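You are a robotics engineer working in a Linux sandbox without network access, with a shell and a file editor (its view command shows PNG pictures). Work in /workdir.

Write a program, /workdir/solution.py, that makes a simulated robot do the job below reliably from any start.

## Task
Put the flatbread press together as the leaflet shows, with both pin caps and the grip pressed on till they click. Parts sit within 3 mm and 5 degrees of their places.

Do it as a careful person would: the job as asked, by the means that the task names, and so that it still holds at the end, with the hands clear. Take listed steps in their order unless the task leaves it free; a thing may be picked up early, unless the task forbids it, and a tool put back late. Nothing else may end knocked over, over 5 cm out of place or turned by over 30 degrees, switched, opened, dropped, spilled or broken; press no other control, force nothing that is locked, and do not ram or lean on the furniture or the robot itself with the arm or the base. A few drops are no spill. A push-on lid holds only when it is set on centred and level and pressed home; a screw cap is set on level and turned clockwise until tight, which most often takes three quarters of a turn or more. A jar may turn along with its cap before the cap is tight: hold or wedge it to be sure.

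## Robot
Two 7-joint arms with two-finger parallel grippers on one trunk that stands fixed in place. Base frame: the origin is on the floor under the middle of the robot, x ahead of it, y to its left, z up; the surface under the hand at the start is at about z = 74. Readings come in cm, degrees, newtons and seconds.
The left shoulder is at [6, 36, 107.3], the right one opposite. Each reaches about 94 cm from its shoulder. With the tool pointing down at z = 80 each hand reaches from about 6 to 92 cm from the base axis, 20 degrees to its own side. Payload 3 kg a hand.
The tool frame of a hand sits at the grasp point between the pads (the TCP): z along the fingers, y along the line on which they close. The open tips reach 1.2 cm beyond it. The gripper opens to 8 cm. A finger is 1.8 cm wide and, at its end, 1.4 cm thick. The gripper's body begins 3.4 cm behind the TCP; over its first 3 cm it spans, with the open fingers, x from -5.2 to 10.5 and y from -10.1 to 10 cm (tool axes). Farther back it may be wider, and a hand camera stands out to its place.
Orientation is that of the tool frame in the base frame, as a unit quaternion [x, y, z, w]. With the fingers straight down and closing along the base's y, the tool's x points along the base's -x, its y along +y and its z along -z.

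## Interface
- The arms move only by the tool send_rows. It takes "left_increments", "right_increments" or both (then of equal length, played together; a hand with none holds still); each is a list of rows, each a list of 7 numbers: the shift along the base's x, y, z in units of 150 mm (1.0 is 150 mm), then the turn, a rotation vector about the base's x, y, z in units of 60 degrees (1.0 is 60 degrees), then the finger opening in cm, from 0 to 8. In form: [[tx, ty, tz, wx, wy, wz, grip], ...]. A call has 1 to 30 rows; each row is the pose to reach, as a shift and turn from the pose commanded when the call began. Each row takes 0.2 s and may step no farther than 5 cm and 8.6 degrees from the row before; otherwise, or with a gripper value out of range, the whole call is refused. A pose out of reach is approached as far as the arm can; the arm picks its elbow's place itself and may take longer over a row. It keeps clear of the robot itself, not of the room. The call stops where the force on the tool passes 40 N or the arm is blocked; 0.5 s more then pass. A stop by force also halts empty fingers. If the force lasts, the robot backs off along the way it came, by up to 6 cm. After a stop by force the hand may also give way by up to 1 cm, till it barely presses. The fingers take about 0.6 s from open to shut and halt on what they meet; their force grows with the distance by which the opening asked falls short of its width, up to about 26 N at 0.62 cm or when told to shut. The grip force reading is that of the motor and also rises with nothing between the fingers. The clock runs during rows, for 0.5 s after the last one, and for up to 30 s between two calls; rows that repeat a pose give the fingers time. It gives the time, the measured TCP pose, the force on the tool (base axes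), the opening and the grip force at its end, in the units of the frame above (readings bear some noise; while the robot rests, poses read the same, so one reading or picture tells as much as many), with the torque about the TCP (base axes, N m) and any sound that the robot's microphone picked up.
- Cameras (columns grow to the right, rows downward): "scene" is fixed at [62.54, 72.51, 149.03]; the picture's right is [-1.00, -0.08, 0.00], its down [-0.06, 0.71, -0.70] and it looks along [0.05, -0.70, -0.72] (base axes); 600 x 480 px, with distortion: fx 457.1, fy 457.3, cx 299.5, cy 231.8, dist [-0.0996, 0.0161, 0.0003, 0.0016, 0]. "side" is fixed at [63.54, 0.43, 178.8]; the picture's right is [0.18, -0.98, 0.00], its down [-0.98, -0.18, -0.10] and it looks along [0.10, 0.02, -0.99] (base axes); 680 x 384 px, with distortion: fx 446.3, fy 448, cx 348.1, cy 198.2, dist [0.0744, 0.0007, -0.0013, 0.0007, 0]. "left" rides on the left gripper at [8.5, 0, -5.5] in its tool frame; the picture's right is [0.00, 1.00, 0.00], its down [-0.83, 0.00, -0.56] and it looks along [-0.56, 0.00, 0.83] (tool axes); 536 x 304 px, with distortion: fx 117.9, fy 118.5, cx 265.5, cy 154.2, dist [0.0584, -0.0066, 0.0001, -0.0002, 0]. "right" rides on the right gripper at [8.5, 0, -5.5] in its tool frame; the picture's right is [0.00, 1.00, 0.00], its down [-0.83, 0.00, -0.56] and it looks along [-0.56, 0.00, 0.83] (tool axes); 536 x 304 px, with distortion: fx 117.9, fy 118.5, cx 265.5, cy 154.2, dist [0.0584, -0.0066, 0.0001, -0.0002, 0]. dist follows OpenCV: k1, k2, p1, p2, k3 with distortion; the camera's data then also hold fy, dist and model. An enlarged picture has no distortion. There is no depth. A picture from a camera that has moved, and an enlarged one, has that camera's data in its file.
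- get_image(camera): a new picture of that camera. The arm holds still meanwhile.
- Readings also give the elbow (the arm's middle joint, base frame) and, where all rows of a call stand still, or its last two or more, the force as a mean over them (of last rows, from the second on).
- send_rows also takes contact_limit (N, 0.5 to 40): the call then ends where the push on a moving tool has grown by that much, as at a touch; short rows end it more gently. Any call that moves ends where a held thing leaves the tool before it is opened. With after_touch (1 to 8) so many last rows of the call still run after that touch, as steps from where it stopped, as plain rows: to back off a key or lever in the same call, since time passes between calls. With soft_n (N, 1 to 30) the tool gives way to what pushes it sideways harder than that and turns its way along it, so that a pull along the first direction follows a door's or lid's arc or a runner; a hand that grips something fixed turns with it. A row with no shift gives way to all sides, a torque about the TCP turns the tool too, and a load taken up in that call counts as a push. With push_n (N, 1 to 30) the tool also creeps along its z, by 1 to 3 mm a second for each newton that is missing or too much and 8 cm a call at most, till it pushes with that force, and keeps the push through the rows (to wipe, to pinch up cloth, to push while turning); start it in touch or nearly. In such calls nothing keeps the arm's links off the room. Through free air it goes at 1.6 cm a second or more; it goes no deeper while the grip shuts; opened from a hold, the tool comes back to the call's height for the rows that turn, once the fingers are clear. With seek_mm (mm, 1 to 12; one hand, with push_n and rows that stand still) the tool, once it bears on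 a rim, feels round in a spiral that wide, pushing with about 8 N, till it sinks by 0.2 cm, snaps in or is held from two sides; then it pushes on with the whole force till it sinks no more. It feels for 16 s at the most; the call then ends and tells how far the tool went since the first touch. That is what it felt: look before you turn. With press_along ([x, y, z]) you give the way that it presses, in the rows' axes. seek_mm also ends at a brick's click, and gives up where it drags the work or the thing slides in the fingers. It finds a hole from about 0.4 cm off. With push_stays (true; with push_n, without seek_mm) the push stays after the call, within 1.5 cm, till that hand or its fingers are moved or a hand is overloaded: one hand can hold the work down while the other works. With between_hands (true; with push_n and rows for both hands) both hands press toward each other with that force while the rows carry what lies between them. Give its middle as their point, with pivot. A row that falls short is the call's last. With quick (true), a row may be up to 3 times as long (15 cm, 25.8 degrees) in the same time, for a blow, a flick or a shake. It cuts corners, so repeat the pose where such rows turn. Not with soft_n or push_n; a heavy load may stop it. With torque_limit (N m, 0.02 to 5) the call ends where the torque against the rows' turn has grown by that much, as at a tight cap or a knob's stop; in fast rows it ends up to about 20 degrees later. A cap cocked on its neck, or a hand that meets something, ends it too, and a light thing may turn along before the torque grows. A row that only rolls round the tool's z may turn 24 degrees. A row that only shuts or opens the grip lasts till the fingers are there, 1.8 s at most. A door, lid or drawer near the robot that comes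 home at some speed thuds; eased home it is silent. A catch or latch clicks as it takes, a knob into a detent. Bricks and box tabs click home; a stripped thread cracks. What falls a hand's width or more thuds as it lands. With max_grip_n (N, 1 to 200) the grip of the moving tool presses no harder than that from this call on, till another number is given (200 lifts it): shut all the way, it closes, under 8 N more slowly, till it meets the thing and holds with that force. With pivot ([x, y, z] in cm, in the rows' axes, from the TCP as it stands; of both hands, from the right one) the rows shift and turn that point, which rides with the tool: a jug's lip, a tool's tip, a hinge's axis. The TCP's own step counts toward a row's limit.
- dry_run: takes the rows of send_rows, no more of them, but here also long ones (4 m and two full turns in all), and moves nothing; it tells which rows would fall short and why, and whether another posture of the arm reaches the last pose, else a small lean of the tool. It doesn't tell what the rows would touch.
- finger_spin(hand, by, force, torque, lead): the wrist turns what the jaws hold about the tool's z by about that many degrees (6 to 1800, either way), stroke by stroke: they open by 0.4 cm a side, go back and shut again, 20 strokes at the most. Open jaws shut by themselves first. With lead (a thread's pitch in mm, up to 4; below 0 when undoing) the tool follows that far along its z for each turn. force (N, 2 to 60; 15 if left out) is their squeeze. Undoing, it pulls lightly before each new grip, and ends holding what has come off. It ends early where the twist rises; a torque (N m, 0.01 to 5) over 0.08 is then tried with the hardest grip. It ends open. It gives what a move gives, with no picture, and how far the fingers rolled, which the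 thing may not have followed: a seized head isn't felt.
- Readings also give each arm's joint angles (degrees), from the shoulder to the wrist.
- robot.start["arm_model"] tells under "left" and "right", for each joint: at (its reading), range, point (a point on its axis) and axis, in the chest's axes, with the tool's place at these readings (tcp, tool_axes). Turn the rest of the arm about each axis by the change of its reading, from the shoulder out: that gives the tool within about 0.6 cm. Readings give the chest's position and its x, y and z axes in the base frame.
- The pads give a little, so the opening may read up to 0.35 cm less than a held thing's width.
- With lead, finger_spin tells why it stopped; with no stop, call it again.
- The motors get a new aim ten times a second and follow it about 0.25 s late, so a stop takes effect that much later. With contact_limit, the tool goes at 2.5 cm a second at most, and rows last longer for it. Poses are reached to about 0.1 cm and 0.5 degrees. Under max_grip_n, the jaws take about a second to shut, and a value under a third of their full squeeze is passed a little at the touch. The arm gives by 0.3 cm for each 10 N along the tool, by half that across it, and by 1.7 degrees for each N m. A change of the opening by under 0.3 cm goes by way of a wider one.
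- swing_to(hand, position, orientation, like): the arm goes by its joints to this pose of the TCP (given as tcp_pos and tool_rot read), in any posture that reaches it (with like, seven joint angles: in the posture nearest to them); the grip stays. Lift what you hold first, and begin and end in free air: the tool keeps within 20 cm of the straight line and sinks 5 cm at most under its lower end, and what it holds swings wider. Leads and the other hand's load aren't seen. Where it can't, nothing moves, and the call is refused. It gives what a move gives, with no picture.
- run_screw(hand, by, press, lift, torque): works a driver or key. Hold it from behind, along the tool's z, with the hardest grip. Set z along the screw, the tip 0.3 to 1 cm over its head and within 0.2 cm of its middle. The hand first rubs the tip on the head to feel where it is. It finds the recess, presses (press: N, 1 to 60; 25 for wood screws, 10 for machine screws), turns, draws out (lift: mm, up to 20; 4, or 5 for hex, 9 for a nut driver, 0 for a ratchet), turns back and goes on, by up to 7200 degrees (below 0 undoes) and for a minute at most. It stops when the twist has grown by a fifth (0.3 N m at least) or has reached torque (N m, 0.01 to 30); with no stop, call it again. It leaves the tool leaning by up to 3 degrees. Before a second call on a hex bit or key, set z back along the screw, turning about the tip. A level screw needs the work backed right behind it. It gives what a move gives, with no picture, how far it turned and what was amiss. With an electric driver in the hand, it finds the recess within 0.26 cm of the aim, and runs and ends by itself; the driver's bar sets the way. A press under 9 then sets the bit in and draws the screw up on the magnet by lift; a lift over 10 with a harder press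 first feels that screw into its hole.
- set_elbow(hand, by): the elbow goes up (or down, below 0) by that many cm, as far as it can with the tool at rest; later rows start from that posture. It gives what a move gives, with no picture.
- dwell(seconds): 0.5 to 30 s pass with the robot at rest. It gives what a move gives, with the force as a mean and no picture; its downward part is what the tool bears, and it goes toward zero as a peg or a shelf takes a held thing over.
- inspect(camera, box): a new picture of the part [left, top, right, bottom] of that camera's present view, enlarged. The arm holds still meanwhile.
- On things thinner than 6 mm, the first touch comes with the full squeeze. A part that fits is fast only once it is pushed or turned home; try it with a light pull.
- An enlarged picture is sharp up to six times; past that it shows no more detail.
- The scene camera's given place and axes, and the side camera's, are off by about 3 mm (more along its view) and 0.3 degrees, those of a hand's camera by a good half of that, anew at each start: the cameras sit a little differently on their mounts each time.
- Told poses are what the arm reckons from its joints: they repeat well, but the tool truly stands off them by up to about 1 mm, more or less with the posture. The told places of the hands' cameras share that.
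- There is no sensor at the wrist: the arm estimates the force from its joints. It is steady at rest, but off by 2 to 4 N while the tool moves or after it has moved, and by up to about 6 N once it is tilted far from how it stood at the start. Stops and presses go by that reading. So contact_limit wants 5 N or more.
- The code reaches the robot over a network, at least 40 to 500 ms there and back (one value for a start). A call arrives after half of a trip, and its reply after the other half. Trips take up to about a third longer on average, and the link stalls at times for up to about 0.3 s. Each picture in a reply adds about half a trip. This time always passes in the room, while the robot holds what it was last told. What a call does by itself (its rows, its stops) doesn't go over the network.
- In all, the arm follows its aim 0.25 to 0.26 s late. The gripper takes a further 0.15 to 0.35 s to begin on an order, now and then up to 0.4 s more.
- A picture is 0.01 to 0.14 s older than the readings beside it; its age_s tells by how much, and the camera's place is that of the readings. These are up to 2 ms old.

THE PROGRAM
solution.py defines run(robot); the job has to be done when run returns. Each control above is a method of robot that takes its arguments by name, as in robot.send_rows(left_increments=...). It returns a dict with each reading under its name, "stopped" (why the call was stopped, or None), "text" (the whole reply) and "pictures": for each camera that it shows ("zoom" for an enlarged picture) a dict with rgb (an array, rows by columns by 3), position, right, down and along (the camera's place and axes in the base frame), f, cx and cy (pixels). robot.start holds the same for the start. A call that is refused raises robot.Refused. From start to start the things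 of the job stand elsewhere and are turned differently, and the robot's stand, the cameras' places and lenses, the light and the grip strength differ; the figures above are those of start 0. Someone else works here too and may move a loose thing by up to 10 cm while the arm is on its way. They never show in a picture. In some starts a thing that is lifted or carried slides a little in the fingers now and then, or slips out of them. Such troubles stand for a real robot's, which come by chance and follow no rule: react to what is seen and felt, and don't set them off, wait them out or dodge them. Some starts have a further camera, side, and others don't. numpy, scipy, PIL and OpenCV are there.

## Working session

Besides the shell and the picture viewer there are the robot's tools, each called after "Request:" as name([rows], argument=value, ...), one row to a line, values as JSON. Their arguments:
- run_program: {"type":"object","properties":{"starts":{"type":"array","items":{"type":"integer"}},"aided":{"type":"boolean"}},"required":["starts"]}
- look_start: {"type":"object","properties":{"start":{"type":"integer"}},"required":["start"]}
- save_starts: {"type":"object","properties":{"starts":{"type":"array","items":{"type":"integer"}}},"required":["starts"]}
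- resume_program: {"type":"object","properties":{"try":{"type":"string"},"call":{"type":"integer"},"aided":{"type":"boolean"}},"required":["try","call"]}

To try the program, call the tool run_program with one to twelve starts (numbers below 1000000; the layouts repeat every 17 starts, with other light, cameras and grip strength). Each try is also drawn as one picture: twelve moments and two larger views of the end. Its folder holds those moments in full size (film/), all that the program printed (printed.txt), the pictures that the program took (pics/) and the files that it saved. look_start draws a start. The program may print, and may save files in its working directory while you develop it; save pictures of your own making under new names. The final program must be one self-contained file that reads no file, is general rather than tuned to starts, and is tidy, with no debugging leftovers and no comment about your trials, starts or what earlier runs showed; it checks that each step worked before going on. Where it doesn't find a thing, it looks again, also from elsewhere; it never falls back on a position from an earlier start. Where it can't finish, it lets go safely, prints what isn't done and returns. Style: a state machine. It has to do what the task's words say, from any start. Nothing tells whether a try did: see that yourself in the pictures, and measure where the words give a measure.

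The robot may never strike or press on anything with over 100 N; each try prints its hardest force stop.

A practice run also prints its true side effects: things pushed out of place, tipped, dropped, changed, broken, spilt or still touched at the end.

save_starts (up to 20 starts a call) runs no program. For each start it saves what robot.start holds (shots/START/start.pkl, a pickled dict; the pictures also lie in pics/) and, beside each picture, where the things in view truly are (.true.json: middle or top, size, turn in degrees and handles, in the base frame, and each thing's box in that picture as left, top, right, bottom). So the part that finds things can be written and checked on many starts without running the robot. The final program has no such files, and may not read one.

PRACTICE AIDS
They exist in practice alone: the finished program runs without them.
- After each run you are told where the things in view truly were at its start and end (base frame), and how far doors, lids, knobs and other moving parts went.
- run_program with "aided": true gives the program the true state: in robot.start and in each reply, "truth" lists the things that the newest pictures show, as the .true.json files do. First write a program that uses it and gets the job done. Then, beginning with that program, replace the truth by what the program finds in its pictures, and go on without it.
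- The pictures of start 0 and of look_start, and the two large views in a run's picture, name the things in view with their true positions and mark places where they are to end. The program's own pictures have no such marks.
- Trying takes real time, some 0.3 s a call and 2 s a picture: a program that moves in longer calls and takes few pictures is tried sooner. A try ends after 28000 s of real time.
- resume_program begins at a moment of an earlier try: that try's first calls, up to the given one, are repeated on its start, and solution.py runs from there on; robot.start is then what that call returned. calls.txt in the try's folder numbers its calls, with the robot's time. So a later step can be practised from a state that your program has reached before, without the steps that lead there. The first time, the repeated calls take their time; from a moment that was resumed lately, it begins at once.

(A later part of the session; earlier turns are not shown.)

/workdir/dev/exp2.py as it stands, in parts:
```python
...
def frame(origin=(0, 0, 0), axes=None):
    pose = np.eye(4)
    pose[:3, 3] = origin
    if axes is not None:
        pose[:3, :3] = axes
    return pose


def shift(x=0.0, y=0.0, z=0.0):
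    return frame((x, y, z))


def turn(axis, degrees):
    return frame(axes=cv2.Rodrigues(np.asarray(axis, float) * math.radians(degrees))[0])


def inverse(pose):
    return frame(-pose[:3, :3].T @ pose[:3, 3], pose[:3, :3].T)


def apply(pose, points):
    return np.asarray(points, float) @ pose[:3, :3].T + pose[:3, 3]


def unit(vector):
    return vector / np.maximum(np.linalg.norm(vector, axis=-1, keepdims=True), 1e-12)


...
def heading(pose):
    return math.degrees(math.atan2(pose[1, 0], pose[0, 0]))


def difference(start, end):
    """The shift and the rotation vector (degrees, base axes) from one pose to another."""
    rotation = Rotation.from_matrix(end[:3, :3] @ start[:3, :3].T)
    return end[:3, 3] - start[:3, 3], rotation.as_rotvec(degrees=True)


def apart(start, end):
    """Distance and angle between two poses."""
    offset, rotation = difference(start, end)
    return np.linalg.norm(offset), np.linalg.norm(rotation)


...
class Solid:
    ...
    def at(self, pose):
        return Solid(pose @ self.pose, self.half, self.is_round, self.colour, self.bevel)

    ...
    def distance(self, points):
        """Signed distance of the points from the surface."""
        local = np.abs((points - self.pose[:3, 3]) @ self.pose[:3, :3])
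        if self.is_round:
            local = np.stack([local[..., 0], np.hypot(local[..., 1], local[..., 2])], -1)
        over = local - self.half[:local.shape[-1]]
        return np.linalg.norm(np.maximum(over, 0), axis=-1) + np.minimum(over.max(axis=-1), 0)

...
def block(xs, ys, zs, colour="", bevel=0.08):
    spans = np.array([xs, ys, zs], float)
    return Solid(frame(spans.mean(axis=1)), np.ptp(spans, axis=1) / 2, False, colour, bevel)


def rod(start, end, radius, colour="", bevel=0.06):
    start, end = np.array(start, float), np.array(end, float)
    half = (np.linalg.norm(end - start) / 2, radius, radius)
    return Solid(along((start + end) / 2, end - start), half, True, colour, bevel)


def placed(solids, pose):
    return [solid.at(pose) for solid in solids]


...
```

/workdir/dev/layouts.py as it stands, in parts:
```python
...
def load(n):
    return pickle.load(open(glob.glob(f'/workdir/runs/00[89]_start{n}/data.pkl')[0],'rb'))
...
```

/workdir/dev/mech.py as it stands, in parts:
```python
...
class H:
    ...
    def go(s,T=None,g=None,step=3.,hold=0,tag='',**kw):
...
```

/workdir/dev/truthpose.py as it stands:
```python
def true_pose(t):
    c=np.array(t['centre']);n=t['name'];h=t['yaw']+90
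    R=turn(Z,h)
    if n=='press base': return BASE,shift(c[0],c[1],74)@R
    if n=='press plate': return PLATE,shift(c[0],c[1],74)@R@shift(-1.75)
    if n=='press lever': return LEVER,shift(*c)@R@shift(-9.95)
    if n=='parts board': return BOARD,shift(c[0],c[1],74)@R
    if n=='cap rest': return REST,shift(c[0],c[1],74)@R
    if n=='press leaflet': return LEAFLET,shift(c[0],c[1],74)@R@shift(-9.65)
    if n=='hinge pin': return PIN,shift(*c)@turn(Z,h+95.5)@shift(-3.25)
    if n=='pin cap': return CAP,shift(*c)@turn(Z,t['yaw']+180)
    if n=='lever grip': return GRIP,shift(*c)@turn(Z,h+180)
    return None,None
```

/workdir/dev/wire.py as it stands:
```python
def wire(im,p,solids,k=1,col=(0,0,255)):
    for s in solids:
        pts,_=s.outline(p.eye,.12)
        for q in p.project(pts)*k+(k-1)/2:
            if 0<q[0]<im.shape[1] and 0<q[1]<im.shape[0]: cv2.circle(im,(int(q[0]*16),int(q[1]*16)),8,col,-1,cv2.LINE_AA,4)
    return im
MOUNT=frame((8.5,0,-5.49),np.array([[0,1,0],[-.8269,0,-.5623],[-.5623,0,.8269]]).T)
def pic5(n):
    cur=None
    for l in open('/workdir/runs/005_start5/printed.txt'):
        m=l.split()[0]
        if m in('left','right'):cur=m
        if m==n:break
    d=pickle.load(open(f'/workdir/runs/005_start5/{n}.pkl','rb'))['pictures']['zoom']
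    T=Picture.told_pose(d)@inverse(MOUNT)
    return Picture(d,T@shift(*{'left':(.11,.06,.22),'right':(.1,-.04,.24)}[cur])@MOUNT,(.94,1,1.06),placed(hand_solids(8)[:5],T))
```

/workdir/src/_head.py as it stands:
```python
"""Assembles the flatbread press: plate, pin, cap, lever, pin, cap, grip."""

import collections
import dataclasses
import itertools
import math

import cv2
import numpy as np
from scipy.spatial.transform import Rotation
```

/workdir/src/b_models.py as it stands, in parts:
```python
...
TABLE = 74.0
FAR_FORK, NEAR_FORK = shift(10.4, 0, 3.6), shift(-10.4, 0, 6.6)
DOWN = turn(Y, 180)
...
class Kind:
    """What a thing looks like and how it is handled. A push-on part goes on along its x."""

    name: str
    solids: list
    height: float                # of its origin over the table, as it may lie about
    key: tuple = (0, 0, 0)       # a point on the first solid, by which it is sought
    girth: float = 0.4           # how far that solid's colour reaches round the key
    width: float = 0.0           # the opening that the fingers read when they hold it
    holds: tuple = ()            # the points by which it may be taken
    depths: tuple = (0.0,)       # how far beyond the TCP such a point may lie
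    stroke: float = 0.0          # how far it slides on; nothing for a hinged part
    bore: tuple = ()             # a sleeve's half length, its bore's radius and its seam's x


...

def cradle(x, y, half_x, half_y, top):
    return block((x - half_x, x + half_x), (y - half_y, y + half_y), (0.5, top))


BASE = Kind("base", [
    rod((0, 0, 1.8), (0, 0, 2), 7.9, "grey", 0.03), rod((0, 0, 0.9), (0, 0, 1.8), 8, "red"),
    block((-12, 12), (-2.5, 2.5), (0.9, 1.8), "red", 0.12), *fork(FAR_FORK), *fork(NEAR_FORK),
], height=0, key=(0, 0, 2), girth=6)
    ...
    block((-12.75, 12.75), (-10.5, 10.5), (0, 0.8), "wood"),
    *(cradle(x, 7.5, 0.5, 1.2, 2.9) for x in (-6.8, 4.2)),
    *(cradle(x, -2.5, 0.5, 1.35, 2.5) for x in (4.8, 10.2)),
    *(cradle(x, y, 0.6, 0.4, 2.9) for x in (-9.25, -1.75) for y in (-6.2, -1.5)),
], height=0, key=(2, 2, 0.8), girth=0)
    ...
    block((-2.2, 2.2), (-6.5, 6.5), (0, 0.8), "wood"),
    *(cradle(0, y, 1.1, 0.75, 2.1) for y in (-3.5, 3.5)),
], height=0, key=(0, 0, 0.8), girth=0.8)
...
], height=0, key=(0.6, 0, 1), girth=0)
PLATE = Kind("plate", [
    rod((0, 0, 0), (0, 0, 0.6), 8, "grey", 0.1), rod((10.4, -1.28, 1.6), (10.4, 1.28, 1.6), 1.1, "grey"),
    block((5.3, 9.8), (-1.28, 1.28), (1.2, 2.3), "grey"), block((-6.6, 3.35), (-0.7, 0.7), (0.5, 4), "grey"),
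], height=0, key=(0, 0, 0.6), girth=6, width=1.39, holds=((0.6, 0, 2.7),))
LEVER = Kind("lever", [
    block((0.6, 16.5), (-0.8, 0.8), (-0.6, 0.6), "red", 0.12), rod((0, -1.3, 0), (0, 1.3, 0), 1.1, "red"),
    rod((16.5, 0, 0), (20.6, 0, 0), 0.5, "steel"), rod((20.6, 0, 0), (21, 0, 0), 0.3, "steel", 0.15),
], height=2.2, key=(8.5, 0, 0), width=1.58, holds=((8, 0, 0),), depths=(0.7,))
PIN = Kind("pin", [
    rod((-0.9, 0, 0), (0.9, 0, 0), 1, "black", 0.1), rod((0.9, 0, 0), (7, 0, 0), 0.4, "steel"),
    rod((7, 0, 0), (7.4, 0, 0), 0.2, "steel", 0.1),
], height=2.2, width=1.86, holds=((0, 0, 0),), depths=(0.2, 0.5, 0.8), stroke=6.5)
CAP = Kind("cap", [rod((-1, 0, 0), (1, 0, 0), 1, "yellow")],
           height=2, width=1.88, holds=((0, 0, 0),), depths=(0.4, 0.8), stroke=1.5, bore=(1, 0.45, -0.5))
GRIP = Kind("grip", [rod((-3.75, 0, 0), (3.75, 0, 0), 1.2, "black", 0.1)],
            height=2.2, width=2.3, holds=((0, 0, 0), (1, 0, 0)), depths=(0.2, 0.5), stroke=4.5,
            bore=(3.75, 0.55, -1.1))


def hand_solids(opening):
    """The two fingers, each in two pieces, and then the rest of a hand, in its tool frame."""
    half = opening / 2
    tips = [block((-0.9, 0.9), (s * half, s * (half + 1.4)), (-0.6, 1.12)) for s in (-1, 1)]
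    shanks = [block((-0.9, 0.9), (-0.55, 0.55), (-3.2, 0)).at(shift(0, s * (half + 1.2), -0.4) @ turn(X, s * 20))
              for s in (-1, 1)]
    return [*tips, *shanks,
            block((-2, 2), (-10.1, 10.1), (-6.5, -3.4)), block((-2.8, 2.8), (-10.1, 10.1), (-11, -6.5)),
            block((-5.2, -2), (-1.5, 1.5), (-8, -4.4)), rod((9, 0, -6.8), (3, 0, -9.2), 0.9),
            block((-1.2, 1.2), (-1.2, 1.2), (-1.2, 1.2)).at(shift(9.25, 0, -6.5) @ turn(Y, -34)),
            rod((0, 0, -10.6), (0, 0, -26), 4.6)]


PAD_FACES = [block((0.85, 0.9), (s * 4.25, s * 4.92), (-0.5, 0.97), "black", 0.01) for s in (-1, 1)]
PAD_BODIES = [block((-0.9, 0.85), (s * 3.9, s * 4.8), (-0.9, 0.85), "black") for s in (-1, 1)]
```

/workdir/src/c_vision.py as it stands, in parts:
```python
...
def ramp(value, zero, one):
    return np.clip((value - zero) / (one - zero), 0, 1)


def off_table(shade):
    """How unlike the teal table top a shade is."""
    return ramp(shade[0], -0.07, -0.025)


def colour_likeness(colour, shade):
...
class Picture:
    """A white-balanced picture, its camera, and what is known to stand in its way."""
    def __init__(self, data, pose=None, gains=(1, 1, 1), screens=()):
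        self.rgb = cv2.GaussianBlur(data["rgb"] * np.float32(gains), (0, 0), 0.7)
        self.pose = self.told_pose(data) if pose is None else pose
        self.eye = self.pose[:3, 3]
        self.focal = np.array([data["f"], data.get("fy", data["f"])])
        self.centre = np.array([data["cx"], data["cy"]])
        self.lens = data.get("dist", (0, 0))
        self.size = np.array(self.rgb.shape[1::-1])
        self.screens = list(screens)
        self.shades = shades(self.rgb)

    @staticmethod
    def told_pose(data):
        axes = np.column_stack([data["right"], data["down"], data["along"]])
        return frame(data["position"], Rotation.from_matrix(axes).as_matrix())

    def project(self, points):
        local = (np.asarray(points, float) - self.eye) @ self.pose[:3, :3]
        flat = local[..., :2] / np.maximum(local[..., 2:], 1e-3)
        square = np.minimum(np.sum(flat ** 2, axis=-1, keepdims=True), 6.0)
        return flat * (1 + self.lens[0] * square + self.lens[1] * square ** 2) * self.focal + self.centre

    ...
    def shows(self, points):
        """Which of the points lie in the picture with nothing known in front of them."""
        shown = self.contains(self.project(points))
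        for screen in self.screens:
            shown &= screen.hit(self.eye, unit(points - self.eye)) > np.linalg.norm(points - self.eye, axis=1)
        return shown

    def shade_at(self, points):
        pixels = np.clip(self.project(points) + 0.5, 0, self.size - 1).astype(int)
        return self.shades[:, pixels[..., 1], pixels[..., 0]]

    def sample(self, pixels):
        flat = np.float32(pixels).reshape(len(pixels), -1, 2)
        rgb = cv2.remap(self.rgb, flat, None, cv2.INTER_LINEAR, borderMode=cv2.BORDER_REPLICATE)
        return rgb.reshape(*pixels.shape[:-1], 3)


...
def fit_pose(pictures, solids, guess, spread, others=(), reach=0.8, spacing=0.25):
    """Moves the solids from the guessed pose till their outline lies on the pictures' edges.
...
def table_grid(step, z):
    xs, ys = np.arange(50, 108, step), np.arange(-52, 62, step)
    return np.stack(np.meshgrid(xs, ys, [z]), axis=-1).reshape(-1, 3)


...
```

View /tmp/m.png

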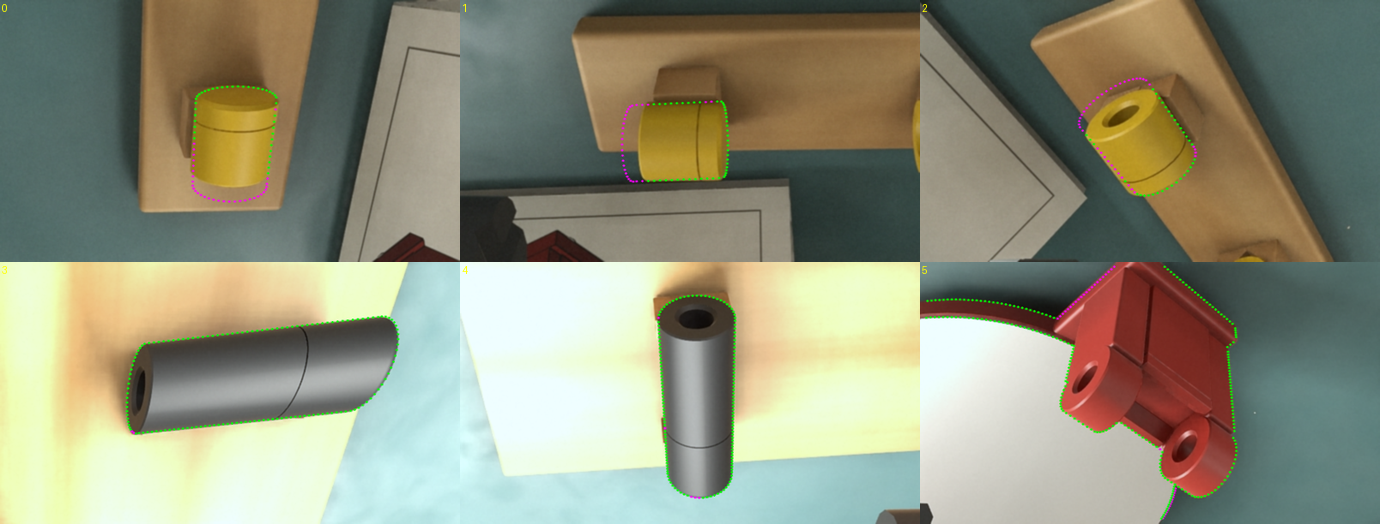

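```bash
cd /workdir
python3 - <<'EOF'
s=open('/workdir/src/b_models.py').read()
a=s.index('PLATE = Kind');b=s.index('def hand_solids')
s=s[:a]+'''PLATE = Kind("plate", [
    rod((0, 0, 0), (0, 0, 0.6), 7.97, "grey", 0.1), rod((10.4, -1.28, 1.6), (10.4, 1.28, 1.6), 1.1, "grey"),
    block((5.5, 9.8), (-1.28, 1.28), (1.2, 2.3), "grey"), block((-6.6, 3.35), (-0.7, 0.7), (0.5, 4), "grey"),
], height=0, key=(0, 0, 0.6), girth=6, width=1.39, holds=((0.6, 0, 2.7),), sides=(1,))
LEVER = Kind("lever", [
    block((0.6, 16.55), (-0.77, 0.77), (-0.6, 0.6), "red", 0.12), rod((0, -1.3, 0), (0, 1.3, 0), 1.1, "red"),
    rod((16.55, 0, 0), (20.6, 0, 0), 0.5, "steel"), rod((20.6, 0, 0), (21, 0, 0), 0.3, "steel", 0.15),
], height=2.4, key=(8.5, 0, 0), width=1.58, holds=((8, 0, 0),), depths=(0.7,), sides=(-1,))
PIN = Kind("pin", [
    rod((-0.87, 0, 0), (0.87, 0, 0), 1, "black", 0.1), rod((0.87, 0, 0), (7, 0, 0), 0.39, "steel"),
    rod((7, 0, 0), (7.4, 0, 0), 0.2, "steel", 0.1),
], height=2.4, width=1.86, holds=((0, 0, 0),), depths=(0.2, 0.5, 0.8), stroke=6.5)
CAP = Kind("cap", [
    rod((-1, 0, 0), (1, 0, 0), 0.99, "yellow"),
], height=2.2, width=1.88, holds=((-0.2, 0, 0),), depths=(0.3, 0.8), sides=(-1,), stroke=1.5, seam=-0.5)
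GRIP = Kind("grip", [
    rod((-3.6, 0, 0), (3.6, 0, 0), 1.19, "black", 0.1),
], height=2.4, width=2.3, holds=((0, 0, 0), (0.8, 0, 0)), depths=(0.2, 0.6), stroke=4.5, seam=-1.15)

Step = collections.namedtuple("Step", "name kind home")
PIN_HOME, CAP_HOME = turn(Z, 90) @ shift(-3.45), turn(Z, -90) @ shift(-3.6)
GRIP_HOME = shift(20.15) @ turn(Z, 180)
STEPS = (
    Step("plate", PLATE, shift(z=2)),
    Step("plate's pin", PIN, FAR_FORK @ PIN_HOME),
    Step("plate's pin cap", CAP, FAR_FORK @ CAP_HOME),
    Step("lever", LEVER, NEAR_FORK),
    Step("lever's pin", PIN, NEAR_FORK @ PIN_HOME),
    Step("lever's pin cap", CAP, NEAR_FORK @ CAP_HOME),
    Step("grip", GRIP, NEAR_FORK @ GRIP_HOME),
)


@dataclasses.dataclass(eq=False)
class Thing:
    kind: Kind
    pose: np.ndarray


def solids_of(things):
    return [solid.at(thing.pose) for thing in things for solid in thing.kind.solids]


'''+s[b:]
s=s.replace('''    stroke: float = 0.0          # how far it slides on; nothing for a hinged part
    bore: tuple = ()             # a sleeve's half length, its bore's radius and its seam's x
''','''    sides: tuple = (-1, 1)       # toward which of its ends the camera may be as it is fitted
    stroke: float = 0.0          # how far it slides on; nothing for a hinged part
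    seam: float = 0.0            # where the dark line near a sleeve's closed end is
''')
s=s.replace('def hand_solids','@functools.lru_cache(maxsize=None)\ndef hand_solids').replace('(-0.6, 1.12)) for s','(-0.6, 1.12), "black") for s')
s=s.replace('''def cradle(x, y, half_x, half_y, top):
    return block((x - half_x, x + half_x), (y - half_y, y + half_y), (0.5, top))''','''def cradle(x, y, half_x, half_y, top):
    return block((x - half_x, x + half_x), (y - half_y, y + half_y), (0.8, top))''')
s=s.replace('cradle(x, 7.5, 0.5, 1.2, 2.9) for x in (-6.8, 4.2)','cradle(x, 7.5, 0.5, 1.6, 2.9) for x in (-7, 5)').replace('cradle(x, -2.5, 0.5, 1.35, 2.5)','cradle(x, -2.5, 0.4, 1.2, 2.4)').replace('for y in (-6.2, -1.5)','for y in (-6.3, -1.5)').replace('cradle(0, y, 1.1, 0.75, 2.1)','cradle(0, y, 1.2, 0.75, 1.95)')
s+='MOUNT = shift(8.5, 0, -5.49) @ turn(Y, -34.216) @ turn(Z, 90)\n'
open('/workdir/src/b_models.py','w').write(s)
h=open('/workdir/src/_head.py').read().replace('import itertools','import functools\nimport itertools')
open('/workdir/src/_head.py','w').write(h)
s=open('/workdir/src/c_vision.py').read()
s+='''

def coloured_share(picture, kind, pose):
    """How much of a thing in that pose has the colour that it should have in the picture."""
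    shares = []
    for solid in placed(kind.solids[:2], pose):
        points = apply(solid.pose, np.outer(np.linspace(-0.7, 0.7, 9), X) * solid.half)
        shade = picture.shade_at(points[picture.shows(points)])
        if solid.colour and shade.size:
            bright = ramp(shade[2], 4.2, 4.8) if solid.colour == "steel" else 1
            shares.append(np.mean(colour_likeness(solid.colour, shade) * off_table(shade) * bright))
    return min(shares, default=0.0)


def mouth_evidence(pictures, kind, pose):
    """How dark a sleeve's bore and seam look where they would be with its mouth toward its x."""
    length, radius = kind.solids[0].half[:2]
    ring = np.array([(0, math.cos(a), math.sin(a)) for a in np.radians(range(0, 360, 10))])
    evidence = 0.0
    for picture in pictures:
        def light(x, circle):
            points = apply(pose, x * X + circle)
            points = points[picture.shows(points)]
            return np.mean(picture.shade_at(points)[2]) if len(points) else np.nan

        toward = unit(apply(inverse(pose), picture.eye) - length * X)
        if toward[0] > 0.25:
            evidence += np.nan_to_num(light(length, 0.75 * radius * ring) - light(length, 0.2 * ring))
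        band = radius * ring[ring @ toward > 0.3]
        profile = np.array([light(kind.seam + x, band) for x in np.arange(-0.32, 0.33, 0.04)])
        evidence += np.nan_to_num(np.minimum(profile[:-6], profile[6:]) - profile[3:-3]).max()
    return evidence
'''
open('/workdir/src/c_vision.py','w').write(s)
EOF
cat > src/d_arm.py <<'EOF'
# ---------------------------------------------------------------- the arms

class Trouble(Exception):
    """Something did not go as it should."""


def upright(x, y, z, spin=0.0):
    return shift(x, y, z) @ turn(Z, spin) @ DOWN


def raised(pose, height):
    return shift(z=height) @ pose


class Arm:
    """One arm with its hand and camera. The aim is the pose that it was last told to take."""

    def __init__(self, robot, side):
        self.robot, self.side = robot, side
        self.sign = 1 if side == "left" else -1
        self.park = upright(57, 43 * self.sign, 88)
        self.mount, self.gains = MOUNT, (1, 1, 1)
        self.load, self.sounds, self.bias = None, [], np.zeros(3)
        reading = robot.dwell(seconds=0.5)
        self.shoulder = np.array(reading["chest position"]) + (6, 36 * self.sign, 0)
        self.read(reading)
        self.opening = min(self.gap, 8.0)
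        self.wide = Picture(robot.get_image(camera=side)["pictures"][side])
        self.aim = self.wide.pose @ inverse(MOUNT)
        self.bias, self.pose = self.aim[:3, 3] - self.pose[:3, 3], self.aim

    def read(self, reply):
        axes = Rotation.from_quat(reply[f"{self.side}_tool_rot"]).as_matrix()
        self.pose = frame(reply[f"{self.side}_tcp_pos"] + self.bias, axes)
        self.force = np.array(reply[f"{self.side}_contact_force"])
        self.gap = reply[f"{self.side}_finger_gap"]
        self.sounds += [line for line in reply["text"].splitlines() if line.startswith("heard")]

    def solids(self, pose=None):
        return placed(hand_solids(round(self.gap, 1)), self.pose if pose is None else pose)

    def _lean_and_spin(self, pose):
        """The tool's lean from upright as a rotation vector, its spin, and the wrist's share of that."""
        lean = unit(np.cross(-Z, pose[:3, 2])) * math.degrees(math.acos(np.clip(-pose[2, 2], -1, 1)))
        out = pose[:3, 3] - self.shoulder
        middle = math.degrees(math.atan2(out[1], out[0])) - 45 * self.sign
        twist = (heading(turn(lean, -1) @ pose @ DOWN) - middle + 180) % 360 - 180
        return lean, middle + twist, twist

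    def strain(self, pose):
        """How awkward a pose is for the arm; infinite if it is out of reach."""
        lean, _, twist = self._lean_and_spin(pose)
        wrist = (pose[:3, 3] - self.shoulder) @ pose[:3, :3] - 20.7 * Z
        spare = 71.9 - math.hypot(wrist[2], math.hypot(*wrist[:2]) - 8.8)
        if spare < 0.3 or abs(twist) > 152 or lean @ lean > 56 ** 2:
            return math.inf
        return lean @ lean / 30 ** 2 + 1 / spare

    def between(self, start, end, step):
        """Poses from one to the other, by the way round that the wrist can go."""
        ends = [np.r_[pose[:3, 3], np.hstack(self._lean_and_spin(pose)[:2])] for pose in (start, end)]
        change = ends[1] - ends[0]
        count = math.ceil(max(np.linalg.norm(change[:3]) / step, np.linalg.norm(change[3:]) / 7, 0.1))
        return [frame(v[:3]) @ turn(v[3:6], 1) @ turn(Z, v[6]) @ DOWN
                for v in np.linspace(*ends, count + 1)[1:]]

    def rows(self, poses):
        changes = (difference(self.aim, pose) for pose in poses)
        return [[*map(float, offset / 15), *map(float, rotation / 60), float(self.opening)]
                for offset, rotation in changes]

    def follow(self, poses, **options):
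        """Plays the poses; tells whether the last was reached without a stop."""
        reply = self.robot.send_rows(**{f"{self.side}_increments": self.rows(poses)}, **options)
        self.read(reply)
        arrived = not reply["stopped"] and "out of reach" not in reply["text"]
        self.aim = poses[-1] if arrived else self.pose
        if self.load and self.gap < self.load.kind.width - 0.5:
            raise Trouble(f"the {self.load.kind.name} slipped out of the fingers")
        return arrived

    def move(self, goal, step=3.5, touch=None):
        """Goes straight to the goal. With a touch force, tells whether it got there untouched."""
        poses = self.between(self.aim, goal, min(step, 2.5) if self.load else step)
        options = {"contact_limit": touch} if touch else {}
        arrived = all(self.follow(poses[i:i + 24], **options) for i in range(0, len(poses), 24))
        if not arrived and not touch:
            raise Trouble(f"the {self.side} arm was stopped on its way")
        return arrived

    def set_fingers(self, opening):
        self.opening, self.load = opening, None
        self.follow([self.aim])

    def look(self, points, screens=()):
        """An enlarged picture of the part of the view that holds the points."""
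        self.wide.pose = self.pose @ self.mount
        pixels = self.wide.project(points)
        low, high = (np.clip(p, 0, self.wide.size - 1) for p in (pixels.min(axis=0), pixels.max(axis=0)))
        half = np.maximum((high - low) / 2, self.wide.size / 12)
        middle = np.clip((low + high) / 2, half, self.wide.size - 1 - half)
        box = [int(v) for v in (*(middle - half), *(middle + half))]
        data = self.robot.inspect(camera=self.side, box=box)["pictures"]["zoom"]
        self.aim = self.pose = Picture.told_pose(data) @ inverse(MOUNT)
        return Picture(data, self.pose @ self.mount, self.gains, [*self.solids()[:5], *screens])

    def calibrate(self):
        """Finds how the camera sits, and its colour cast, from the open fingers."""
        picture = self.look(apply(self.pose, [(2, -6, 2), (2, 6, 2), (0, -6, -1), (0, 6, -1)]))
        picture.pose, picture.screens = MOUNT, []
        fit = fit_pose([picture], placed(PAD_FACES, inverse(MOUNT)), MOUNT, (0.2, 0.2, 0.3, 0, 0, 0.2),
                       PAD_BODIES, reach=0.6, spacing=0.06)
        if fit.quality < 0.7:
            return False
        picture.pose = self.mount = MOUNT @ inverse(fit.pose) @ MOUNT
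        strips = [(0.9, y, z) for y in (-5.2, 5.2) for z in np.linspace(-0.2, 0.7, 8)]
        white = np.median(picture.sample(picture.project(strips)), axis=0)
        self.gains = np.clip(white.mean() / white, 0.88, 1.14)
        return True
EOF
python3 - <<'EOF'
s=open('/workdir/src/c_vision.py').read()
s=s.replace("        self.eye = self.pose[:3, 3]\n","").replace('''    @staticmethod
    def told_pose''','''    @property
    def eye(self):
        return self.pose[:3, 3]

    @staticmethod
    def told_pose''')
open('/workdir/src/c_vision.py','w').write(s)
import pickle
d=pickle.load(open('/workdir/shots/0/start.pkl','rb'));print([k for k in d])
EOF
cat > src/e_plan.py <<'EOF'
# ---------------------------------------------------------------- planning

Way = collections.namedtuple("Way", "cost poses")
Plan = collections.namedtuple("Plan", "cost arm tool grasp")
NO_WAY = Way(math.inf, ())
ROLLS = (0, -4, 4, -8, 8, -12, 12, -16, 16, -20, 20)
LEANS = (0, -10, 10, -20, 20, -30, 30, -38, 38, -45, 45)
FINGER_ROOM = 1.4


def skin_of(solids, spacing):
    return np.vstack([solid.skin(spacing) for solid in solids])


@functools.lru_cache(maxsize=None)
def hand_skin(width):
    """Points on the fingers, both shut on that width and just opened, and on the rest of the hand."""
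    fingers = hand_solids(width)[:4] + (hand_solids(width + FINGER_ROOM)[:4] if width else [])
    return skin_of(fingers, 0.6), skin_of(hand_solids(width)[4:], 1.3)


def clearance(points, obstacles, enough=3.0):
    """The least distance of the points from the table and the obstacles."""
    middle = points.mean(axis=0)
    radius = np.linalg.norm(points - middle, axis=1).max() + enough
    near = (solid.distance(points).min() for solid in obstacles if solid.distance(middle) < radius)
    return min(enough, points[:, 2].min() - TABLE, *near)


def crowding(pose, width, obstacles):
    """How cramped the hand is in that pose; infinite if it would touch something."""
    fingers, body = (apply(pose, points) for points in hand_skin(width))
    if clearance(fingers, obstacles, 0.1) < 0.03:
        return math.inf
    room = clearance(body, obstacles, 1.5)
    return 1 / room - 1 / 1.5 if room > 0.25 else math.inf


def easiest(arm, ways, width=0.0, obstacles=None):
    """The way with the least strain and, if obstacles are given, the least crowding."""
    strained = (Way(way.cost + max(map(arm.strain, way.poses)), way.poses) for way in ways)
    best = NO_WAY
    for cost, poses in sorted(strained, key=lambda way: way.cost):
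        for pose in poses:
            if cost < best.cost and obstacles is not None:
                cost += crowding(pose, width, obstacles) / len(poses)
        if cost < best.cost:
            best = Way(cost, poses)
    return best


def grasps(kind):
    """The poses of the tool in a part's frame in which it can hold the part, each with a cost."""
    leans = LEANS if kind.stroke else LEANS[:3]
    for hold, depth, lean, spin in itertools.product(kind.holds, kind.depths, leans, (0, 180)):
        yield depth, shift(*hold) @ turn(Y, lean) @ turn(Z, spin) @ DOWN @ shift(z=-depth)


def taking_ways(part, grasp):
    rolls = range(0, 360, 20) if abs(part.pose[2, 0]) > 0.7 else ROLLS if part.kind.stroke else (0,)
    return [Way(0.0, [part.pose @ turn(X, roll) @ grasp]) for roll in rolls]


def fitting_ways(kind, grasp, home):
    """The ways to fit a part so held: each goes from just before its place to the end of its travel."""
    if np.sign(grasp[0, 0]) not in kind.sides:
        return []
    if not kind.stroke:
        return [Way(0.0, [raised(home @ grasp, 2.8), home @ grasp])]
    rests = (0.7, 1.5, 2.3, 3.0) if kind is PIN else (0.0,)
    return [Way(rest, [home @ turn(X, roll) @ shift(-back) @ grasp for back in (kind.stroke + 0.6, rest)])
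            for roll in ROLLS for rest in rests]


def plan_taking(arms, part, obstacles, uses, shunned=()):
    """The best arm and grasp to take the part such that one of uses(grasp) can follow."""
    options = []
    for arm, (cost, grasp) in itertools.product(arms, grasps(part.kind)):
        taking = [way._replace(cost=sum(np.all(np.less(apart(way.poses[0], bad), (1, 6))) for bad in shunned))
                  for way in taking_ways(part, grasp)]
        bound = cost + easiest(arm, taking).cost
        if bound < math.inf:
            using = uses(grasp)
            options.append((bound + easiest(arm, using).cost, cost, arm, grasp, taking, using))
    best = Plan(math.inf, None, None, None)
    for bound, cost, arm, grasp, taking, using in sorted(options, key=lambda option: option[0]):
        if bound >= best.cost:
            break
        way = easiest(arm, taking, part.kind.width, obstacles)
        if cost + way.cost < best.cost:
            cost += way.cost + easiest(arm, using, part.kind.width, obstacles).cost
            if cost < best.cost:
                best = Plan(cost, arm, way.poses[0], grasp)
    return best if best.arm else None


def free_spots(kind, home, obstacles, near):
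    """Bare places on the table where a part can lie turned as it is to be fitted, the best first."""
    skin = apply(turn(Z, heading(home)), skin_of(kind.solids, 1.0))
    spots = table_grid(2.5, TABLE - skin[:, 2].min())
    spots = spots[spots[:, 0] + skin[:, 0].min() > 54]
    distances = np.linalg.norm((spots + skin.mean(axis=0) - near)[:, :2], axis=1)
    scored = []
    for i in np.argsort(distances)[:150]:
        room = min(solid.distance(skin + spots[i]).min() for solid in obstacles)
        if room > 1.5:
            scored.append((distances[i] + 30 / room, frame(spots[i]) @ turn(Z, heading(home))))
    return [pose for _, pose in sorted(scored, key=lambda entry: entry[0])[:24:3]]


def laying_ways(kind, grasp, spots):
    """The ways to lay a part down. A cap may be let go askew, to tip onto its side."""
    tips = (0, -25, 25) if kind is CAP else (0,)
    return [Way(rank / 4 + abs(tip) / 15, [raised(spot, abs(tip) / 70) @ turn(Y, tip) @ grasp])
            for rank, spot in enumerate(spots) for tip in tips]


def bracing_ways(pin_home):
    """The ways to bear on the head of a pin with shut fingers: from where it may jut out till it is home."""
    tips = skin_of(hand_solids(0.0)[:2], 0.2)
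    for slew, roll, lean, spin in itertools.product((0, -30, -55), (0, -10, 10), (-25, -35, -45), (0, 180)):
        tool = turn(Z, slew) @ turn(X, roll) @ turn(Y, lean) @ turn(Z, spin) @ DOWN
        points = apply(tool, tips)
        foremost = points[:, 0].max()
        _, y, z = points[points[:, 0] > foremost - 0.2].mean(axis=0)
        yield Way(abs(slew) / 30, [pin_home @ shift(-0.9 - foremost - back, -y, -z) @ tool for back in (3.8, 0.3)])


def transit_height(arm, goal, obstacles):
    """The lowest height at which hand and load pass clear over to the goal."""
    points = skin_of(hand_solids(round(arm.gap, 1)) + solids_of([arm.load] if arm.load else []), 1.5)
    rooms = {}
    for height in np.arange(min(arm.aim[2, 3], goal[2, 3]), 110, 2.0):
        ends = (raised(pose, max(height - pose[2, 3], 0)) for pose in (arm.aim, goal))
        rooms[height] = min(clearance(apply(pose, points), obstacles, 1.5) for pose in arm.between(*ends, 2.0))
        if rooms[height] >= 1.2:
            break
    return max(rooms, key=rooms.get)
EOF
cat > dev/t_plan.py <<'EOF'
exec(open('/workdir/dev/load.py').read());exec(open('/workdir/dev/truthpose.py').read())
import time
LAY=pickle.load(open('/workdir/dev/layouts.pkl','rb'))
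def fake(side):
    a=Arm.__new__(Arm);a.side=side;a.sign=1 if side=='left' else -1;a.shoulder=np.array([6,36*a.sign,107.3]);a.gap=1.9;return a
arms=[fake('left'),fake('right')]
def desc(a,T):
    l,s,t=a._lean_and_spin(T);return '(%d,%d|%d)'%(*l[:2],s)
for n in map(int,sys.argv[1:]):
    things=[Thing(*true_pose(t)) for t in LAY[n]];base=[t for t in things if t.kind is BASE][0];done=[]
    for st in STEPS:
        t0=time.time()
        part=max((t for t in things if t.kind is st.kind and t not in done),key=lambda t:t.pose[0,3]);home=base.pose@st.home;out=''
        obs=solids_of(t for t in things if t is not part)
        p=plan_taking(arms,part,obs,lambda g:fitting_ways(st.kind,g,home))
        if not p:
            spots=free_spots(st.kind,home,obs,np.array([60,0,74]) if st.kind.stroke else part.pose[:3,3])
            p=plan_taking(arms,part,obs,lambda g:laying_ways(st.kind,g,spots))
            if p:
                part.pose=easiest(p.arm,laying_ways(st.kind,p.grasp,spots),st.kind.width,obs).poses[0]@inverse(p.grasp)
                out='RELAY %s %s %s '%(p.arm.side[0],desc(p.arm,p.tool),part.pose[:2,3])
                p=plan_taking(arms,part,obs,lambda g:fitting_ways(st.kind,g,home))
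        if p:
            w=easiest(p.arm,fitting_ways(st.kind,p.grasp,home),st.kind.width,obs)
            out+='%s %.1f %s %s rest%.1f'%(p.arm.side[0],p.cost,desc(p.arm,p.tool),desc(p.arm,w.poses[1]),apart(w.poses[1]@inverse(p.grasp),home)[0])
            if st.kind is CAP:
                b=easiest(arms[1],bracing_ways(done[-1].pose),0.,obs+arms[0].solids(w.poses[1])+arms[0].solids(raised(w.poses[0],4)))
                out+=' brace %.1f %s'%(b.cost,desc(arms[1],b.poses[1]) if b.poses else None)
        else: out+='NONE'
        print(n,st.name,out,'%.0fs'%(time.time()-t0))
        part.pose=home;done.append(part)
EOF
python3 dev/t_plan.py 5 10 9 15
```

```text
['stopped', 'text', 't', 'left_tcp_pos', 'left_tool_rot', 'left_contact_force', 'left_moment', 'left_finger_gap', 'left_gripper_force', 'left_joint angles', 'left_elbow', 'right_tcp_pos', 'right_tool_rot', 'right_contact_force', 'right_moment', 'right_finger_gap', 'right_gripper_force', 'right_joint angles', 'right_elbow', 'chest position', 'chest axes', 'pictures', 'arm_model']
5 plate RELAY l (0,0|-48) [65. 28.] l 0.2 (0,0|-180) (0,0|-180) rest0.0 0s
5 plate's pin r 2.2 (9,0|95) (10,-15|91) rest0.7 0s
5 plate's pin cap l 2.8 (0,-11|-89) (0,-15|-89) rest0.0 brace 1.4 (25,-9|92) 0s
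5 lever r 0.9 (0,0|5) (0,0|0) rest0.0 0s
5 lever's pin r 1.0 (0,0|95) (0,0|90) rest0.7 0s
5 lever's pin cap l 1.1 (0,-7|-89) (0,0|-90) rest0.0 brace 0.7 (25,0|90) 0s
5 grip r 4.8 (2,-29|184) (18,-30|174) rest0.0 0s
10 plate l 0.2 (0,0|-19) (0,0|-180) rest0.0 0s
10 plate's pin l 8.1 (-20,-18|-94) (-20,-11|-92) rest1.5 1s
10 plate's pin cap l 1.6 (0,-11|-93) (0,-4|-90) rest0.0 brace 5.3 (27,-23|211) 0s
10 lever l 1.2 (0,-10|0) (0,-10|0) rest0.0 0s
10 lever's pin r 1.1 (0,0|89) (0,0|90) rest0.7 0s
10 lever's pin cap l 1.2 (0,-7|-93) (0,0|-90) rest0.0 brace 0.8 (25,0|90) 0s
10 grip RELAY r (0,-19|0) [60.  3.] l 2.4 (3,-20|-180) (-3,-20|-179) rest0.0 1s
9 plate l 0.3 (0,0|-83) (0,0|-180) rest0.0 0s
9 plate's pin r 1.7 (0,0|75) (0,-15|90) rest0.7 0s
9 plate's pin cap l 2.1 (-10,-6|-96) (-10,-15|-91) rest0.0 brace 1.4 (25,-9|92) 0s
9 lever r 0.9 (0,0|-14) (0,0|0) rest0.0 0s
9 lever's pin r 1.0 (0,0|75) (0,0|90) rest0.7 0s
9 lever's pin cap l 1.3 (-1,-11|-96) (0,0|-89) rest0.0 brace 0.7 (25,0|90) 0s
9 grip r 2.9 (-5,-19|165) (19,-20|176) rest0.0 0s
15 plate l 0.2 (0,0|31) (0,0|-180) rest0.0 0s
15 plate's pin r 2.2 (9,-1|82) (10,-15|91) rest0.7 0s
15 plate's pin cap l 2.1 (-4,-15|-108) (0,-15|-89) rest0.0 brace 1.3 (25,-9|92) 0s
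15 lever r 1.0 (0,0|-8) (0,0|0) rest0.0 0s
15 lever's pin r 1.0 (0,0|82) (0,0|90) rest0.7 0s
15 lever's pin cap l 1.3 (-3,-11|-108) (0,0|-90) rest0.0 brace 0.7 (25,0|90) 0s
15 grip r 4.9 (-4,-29|172) (18,-30|174) rest0.0 0s
```

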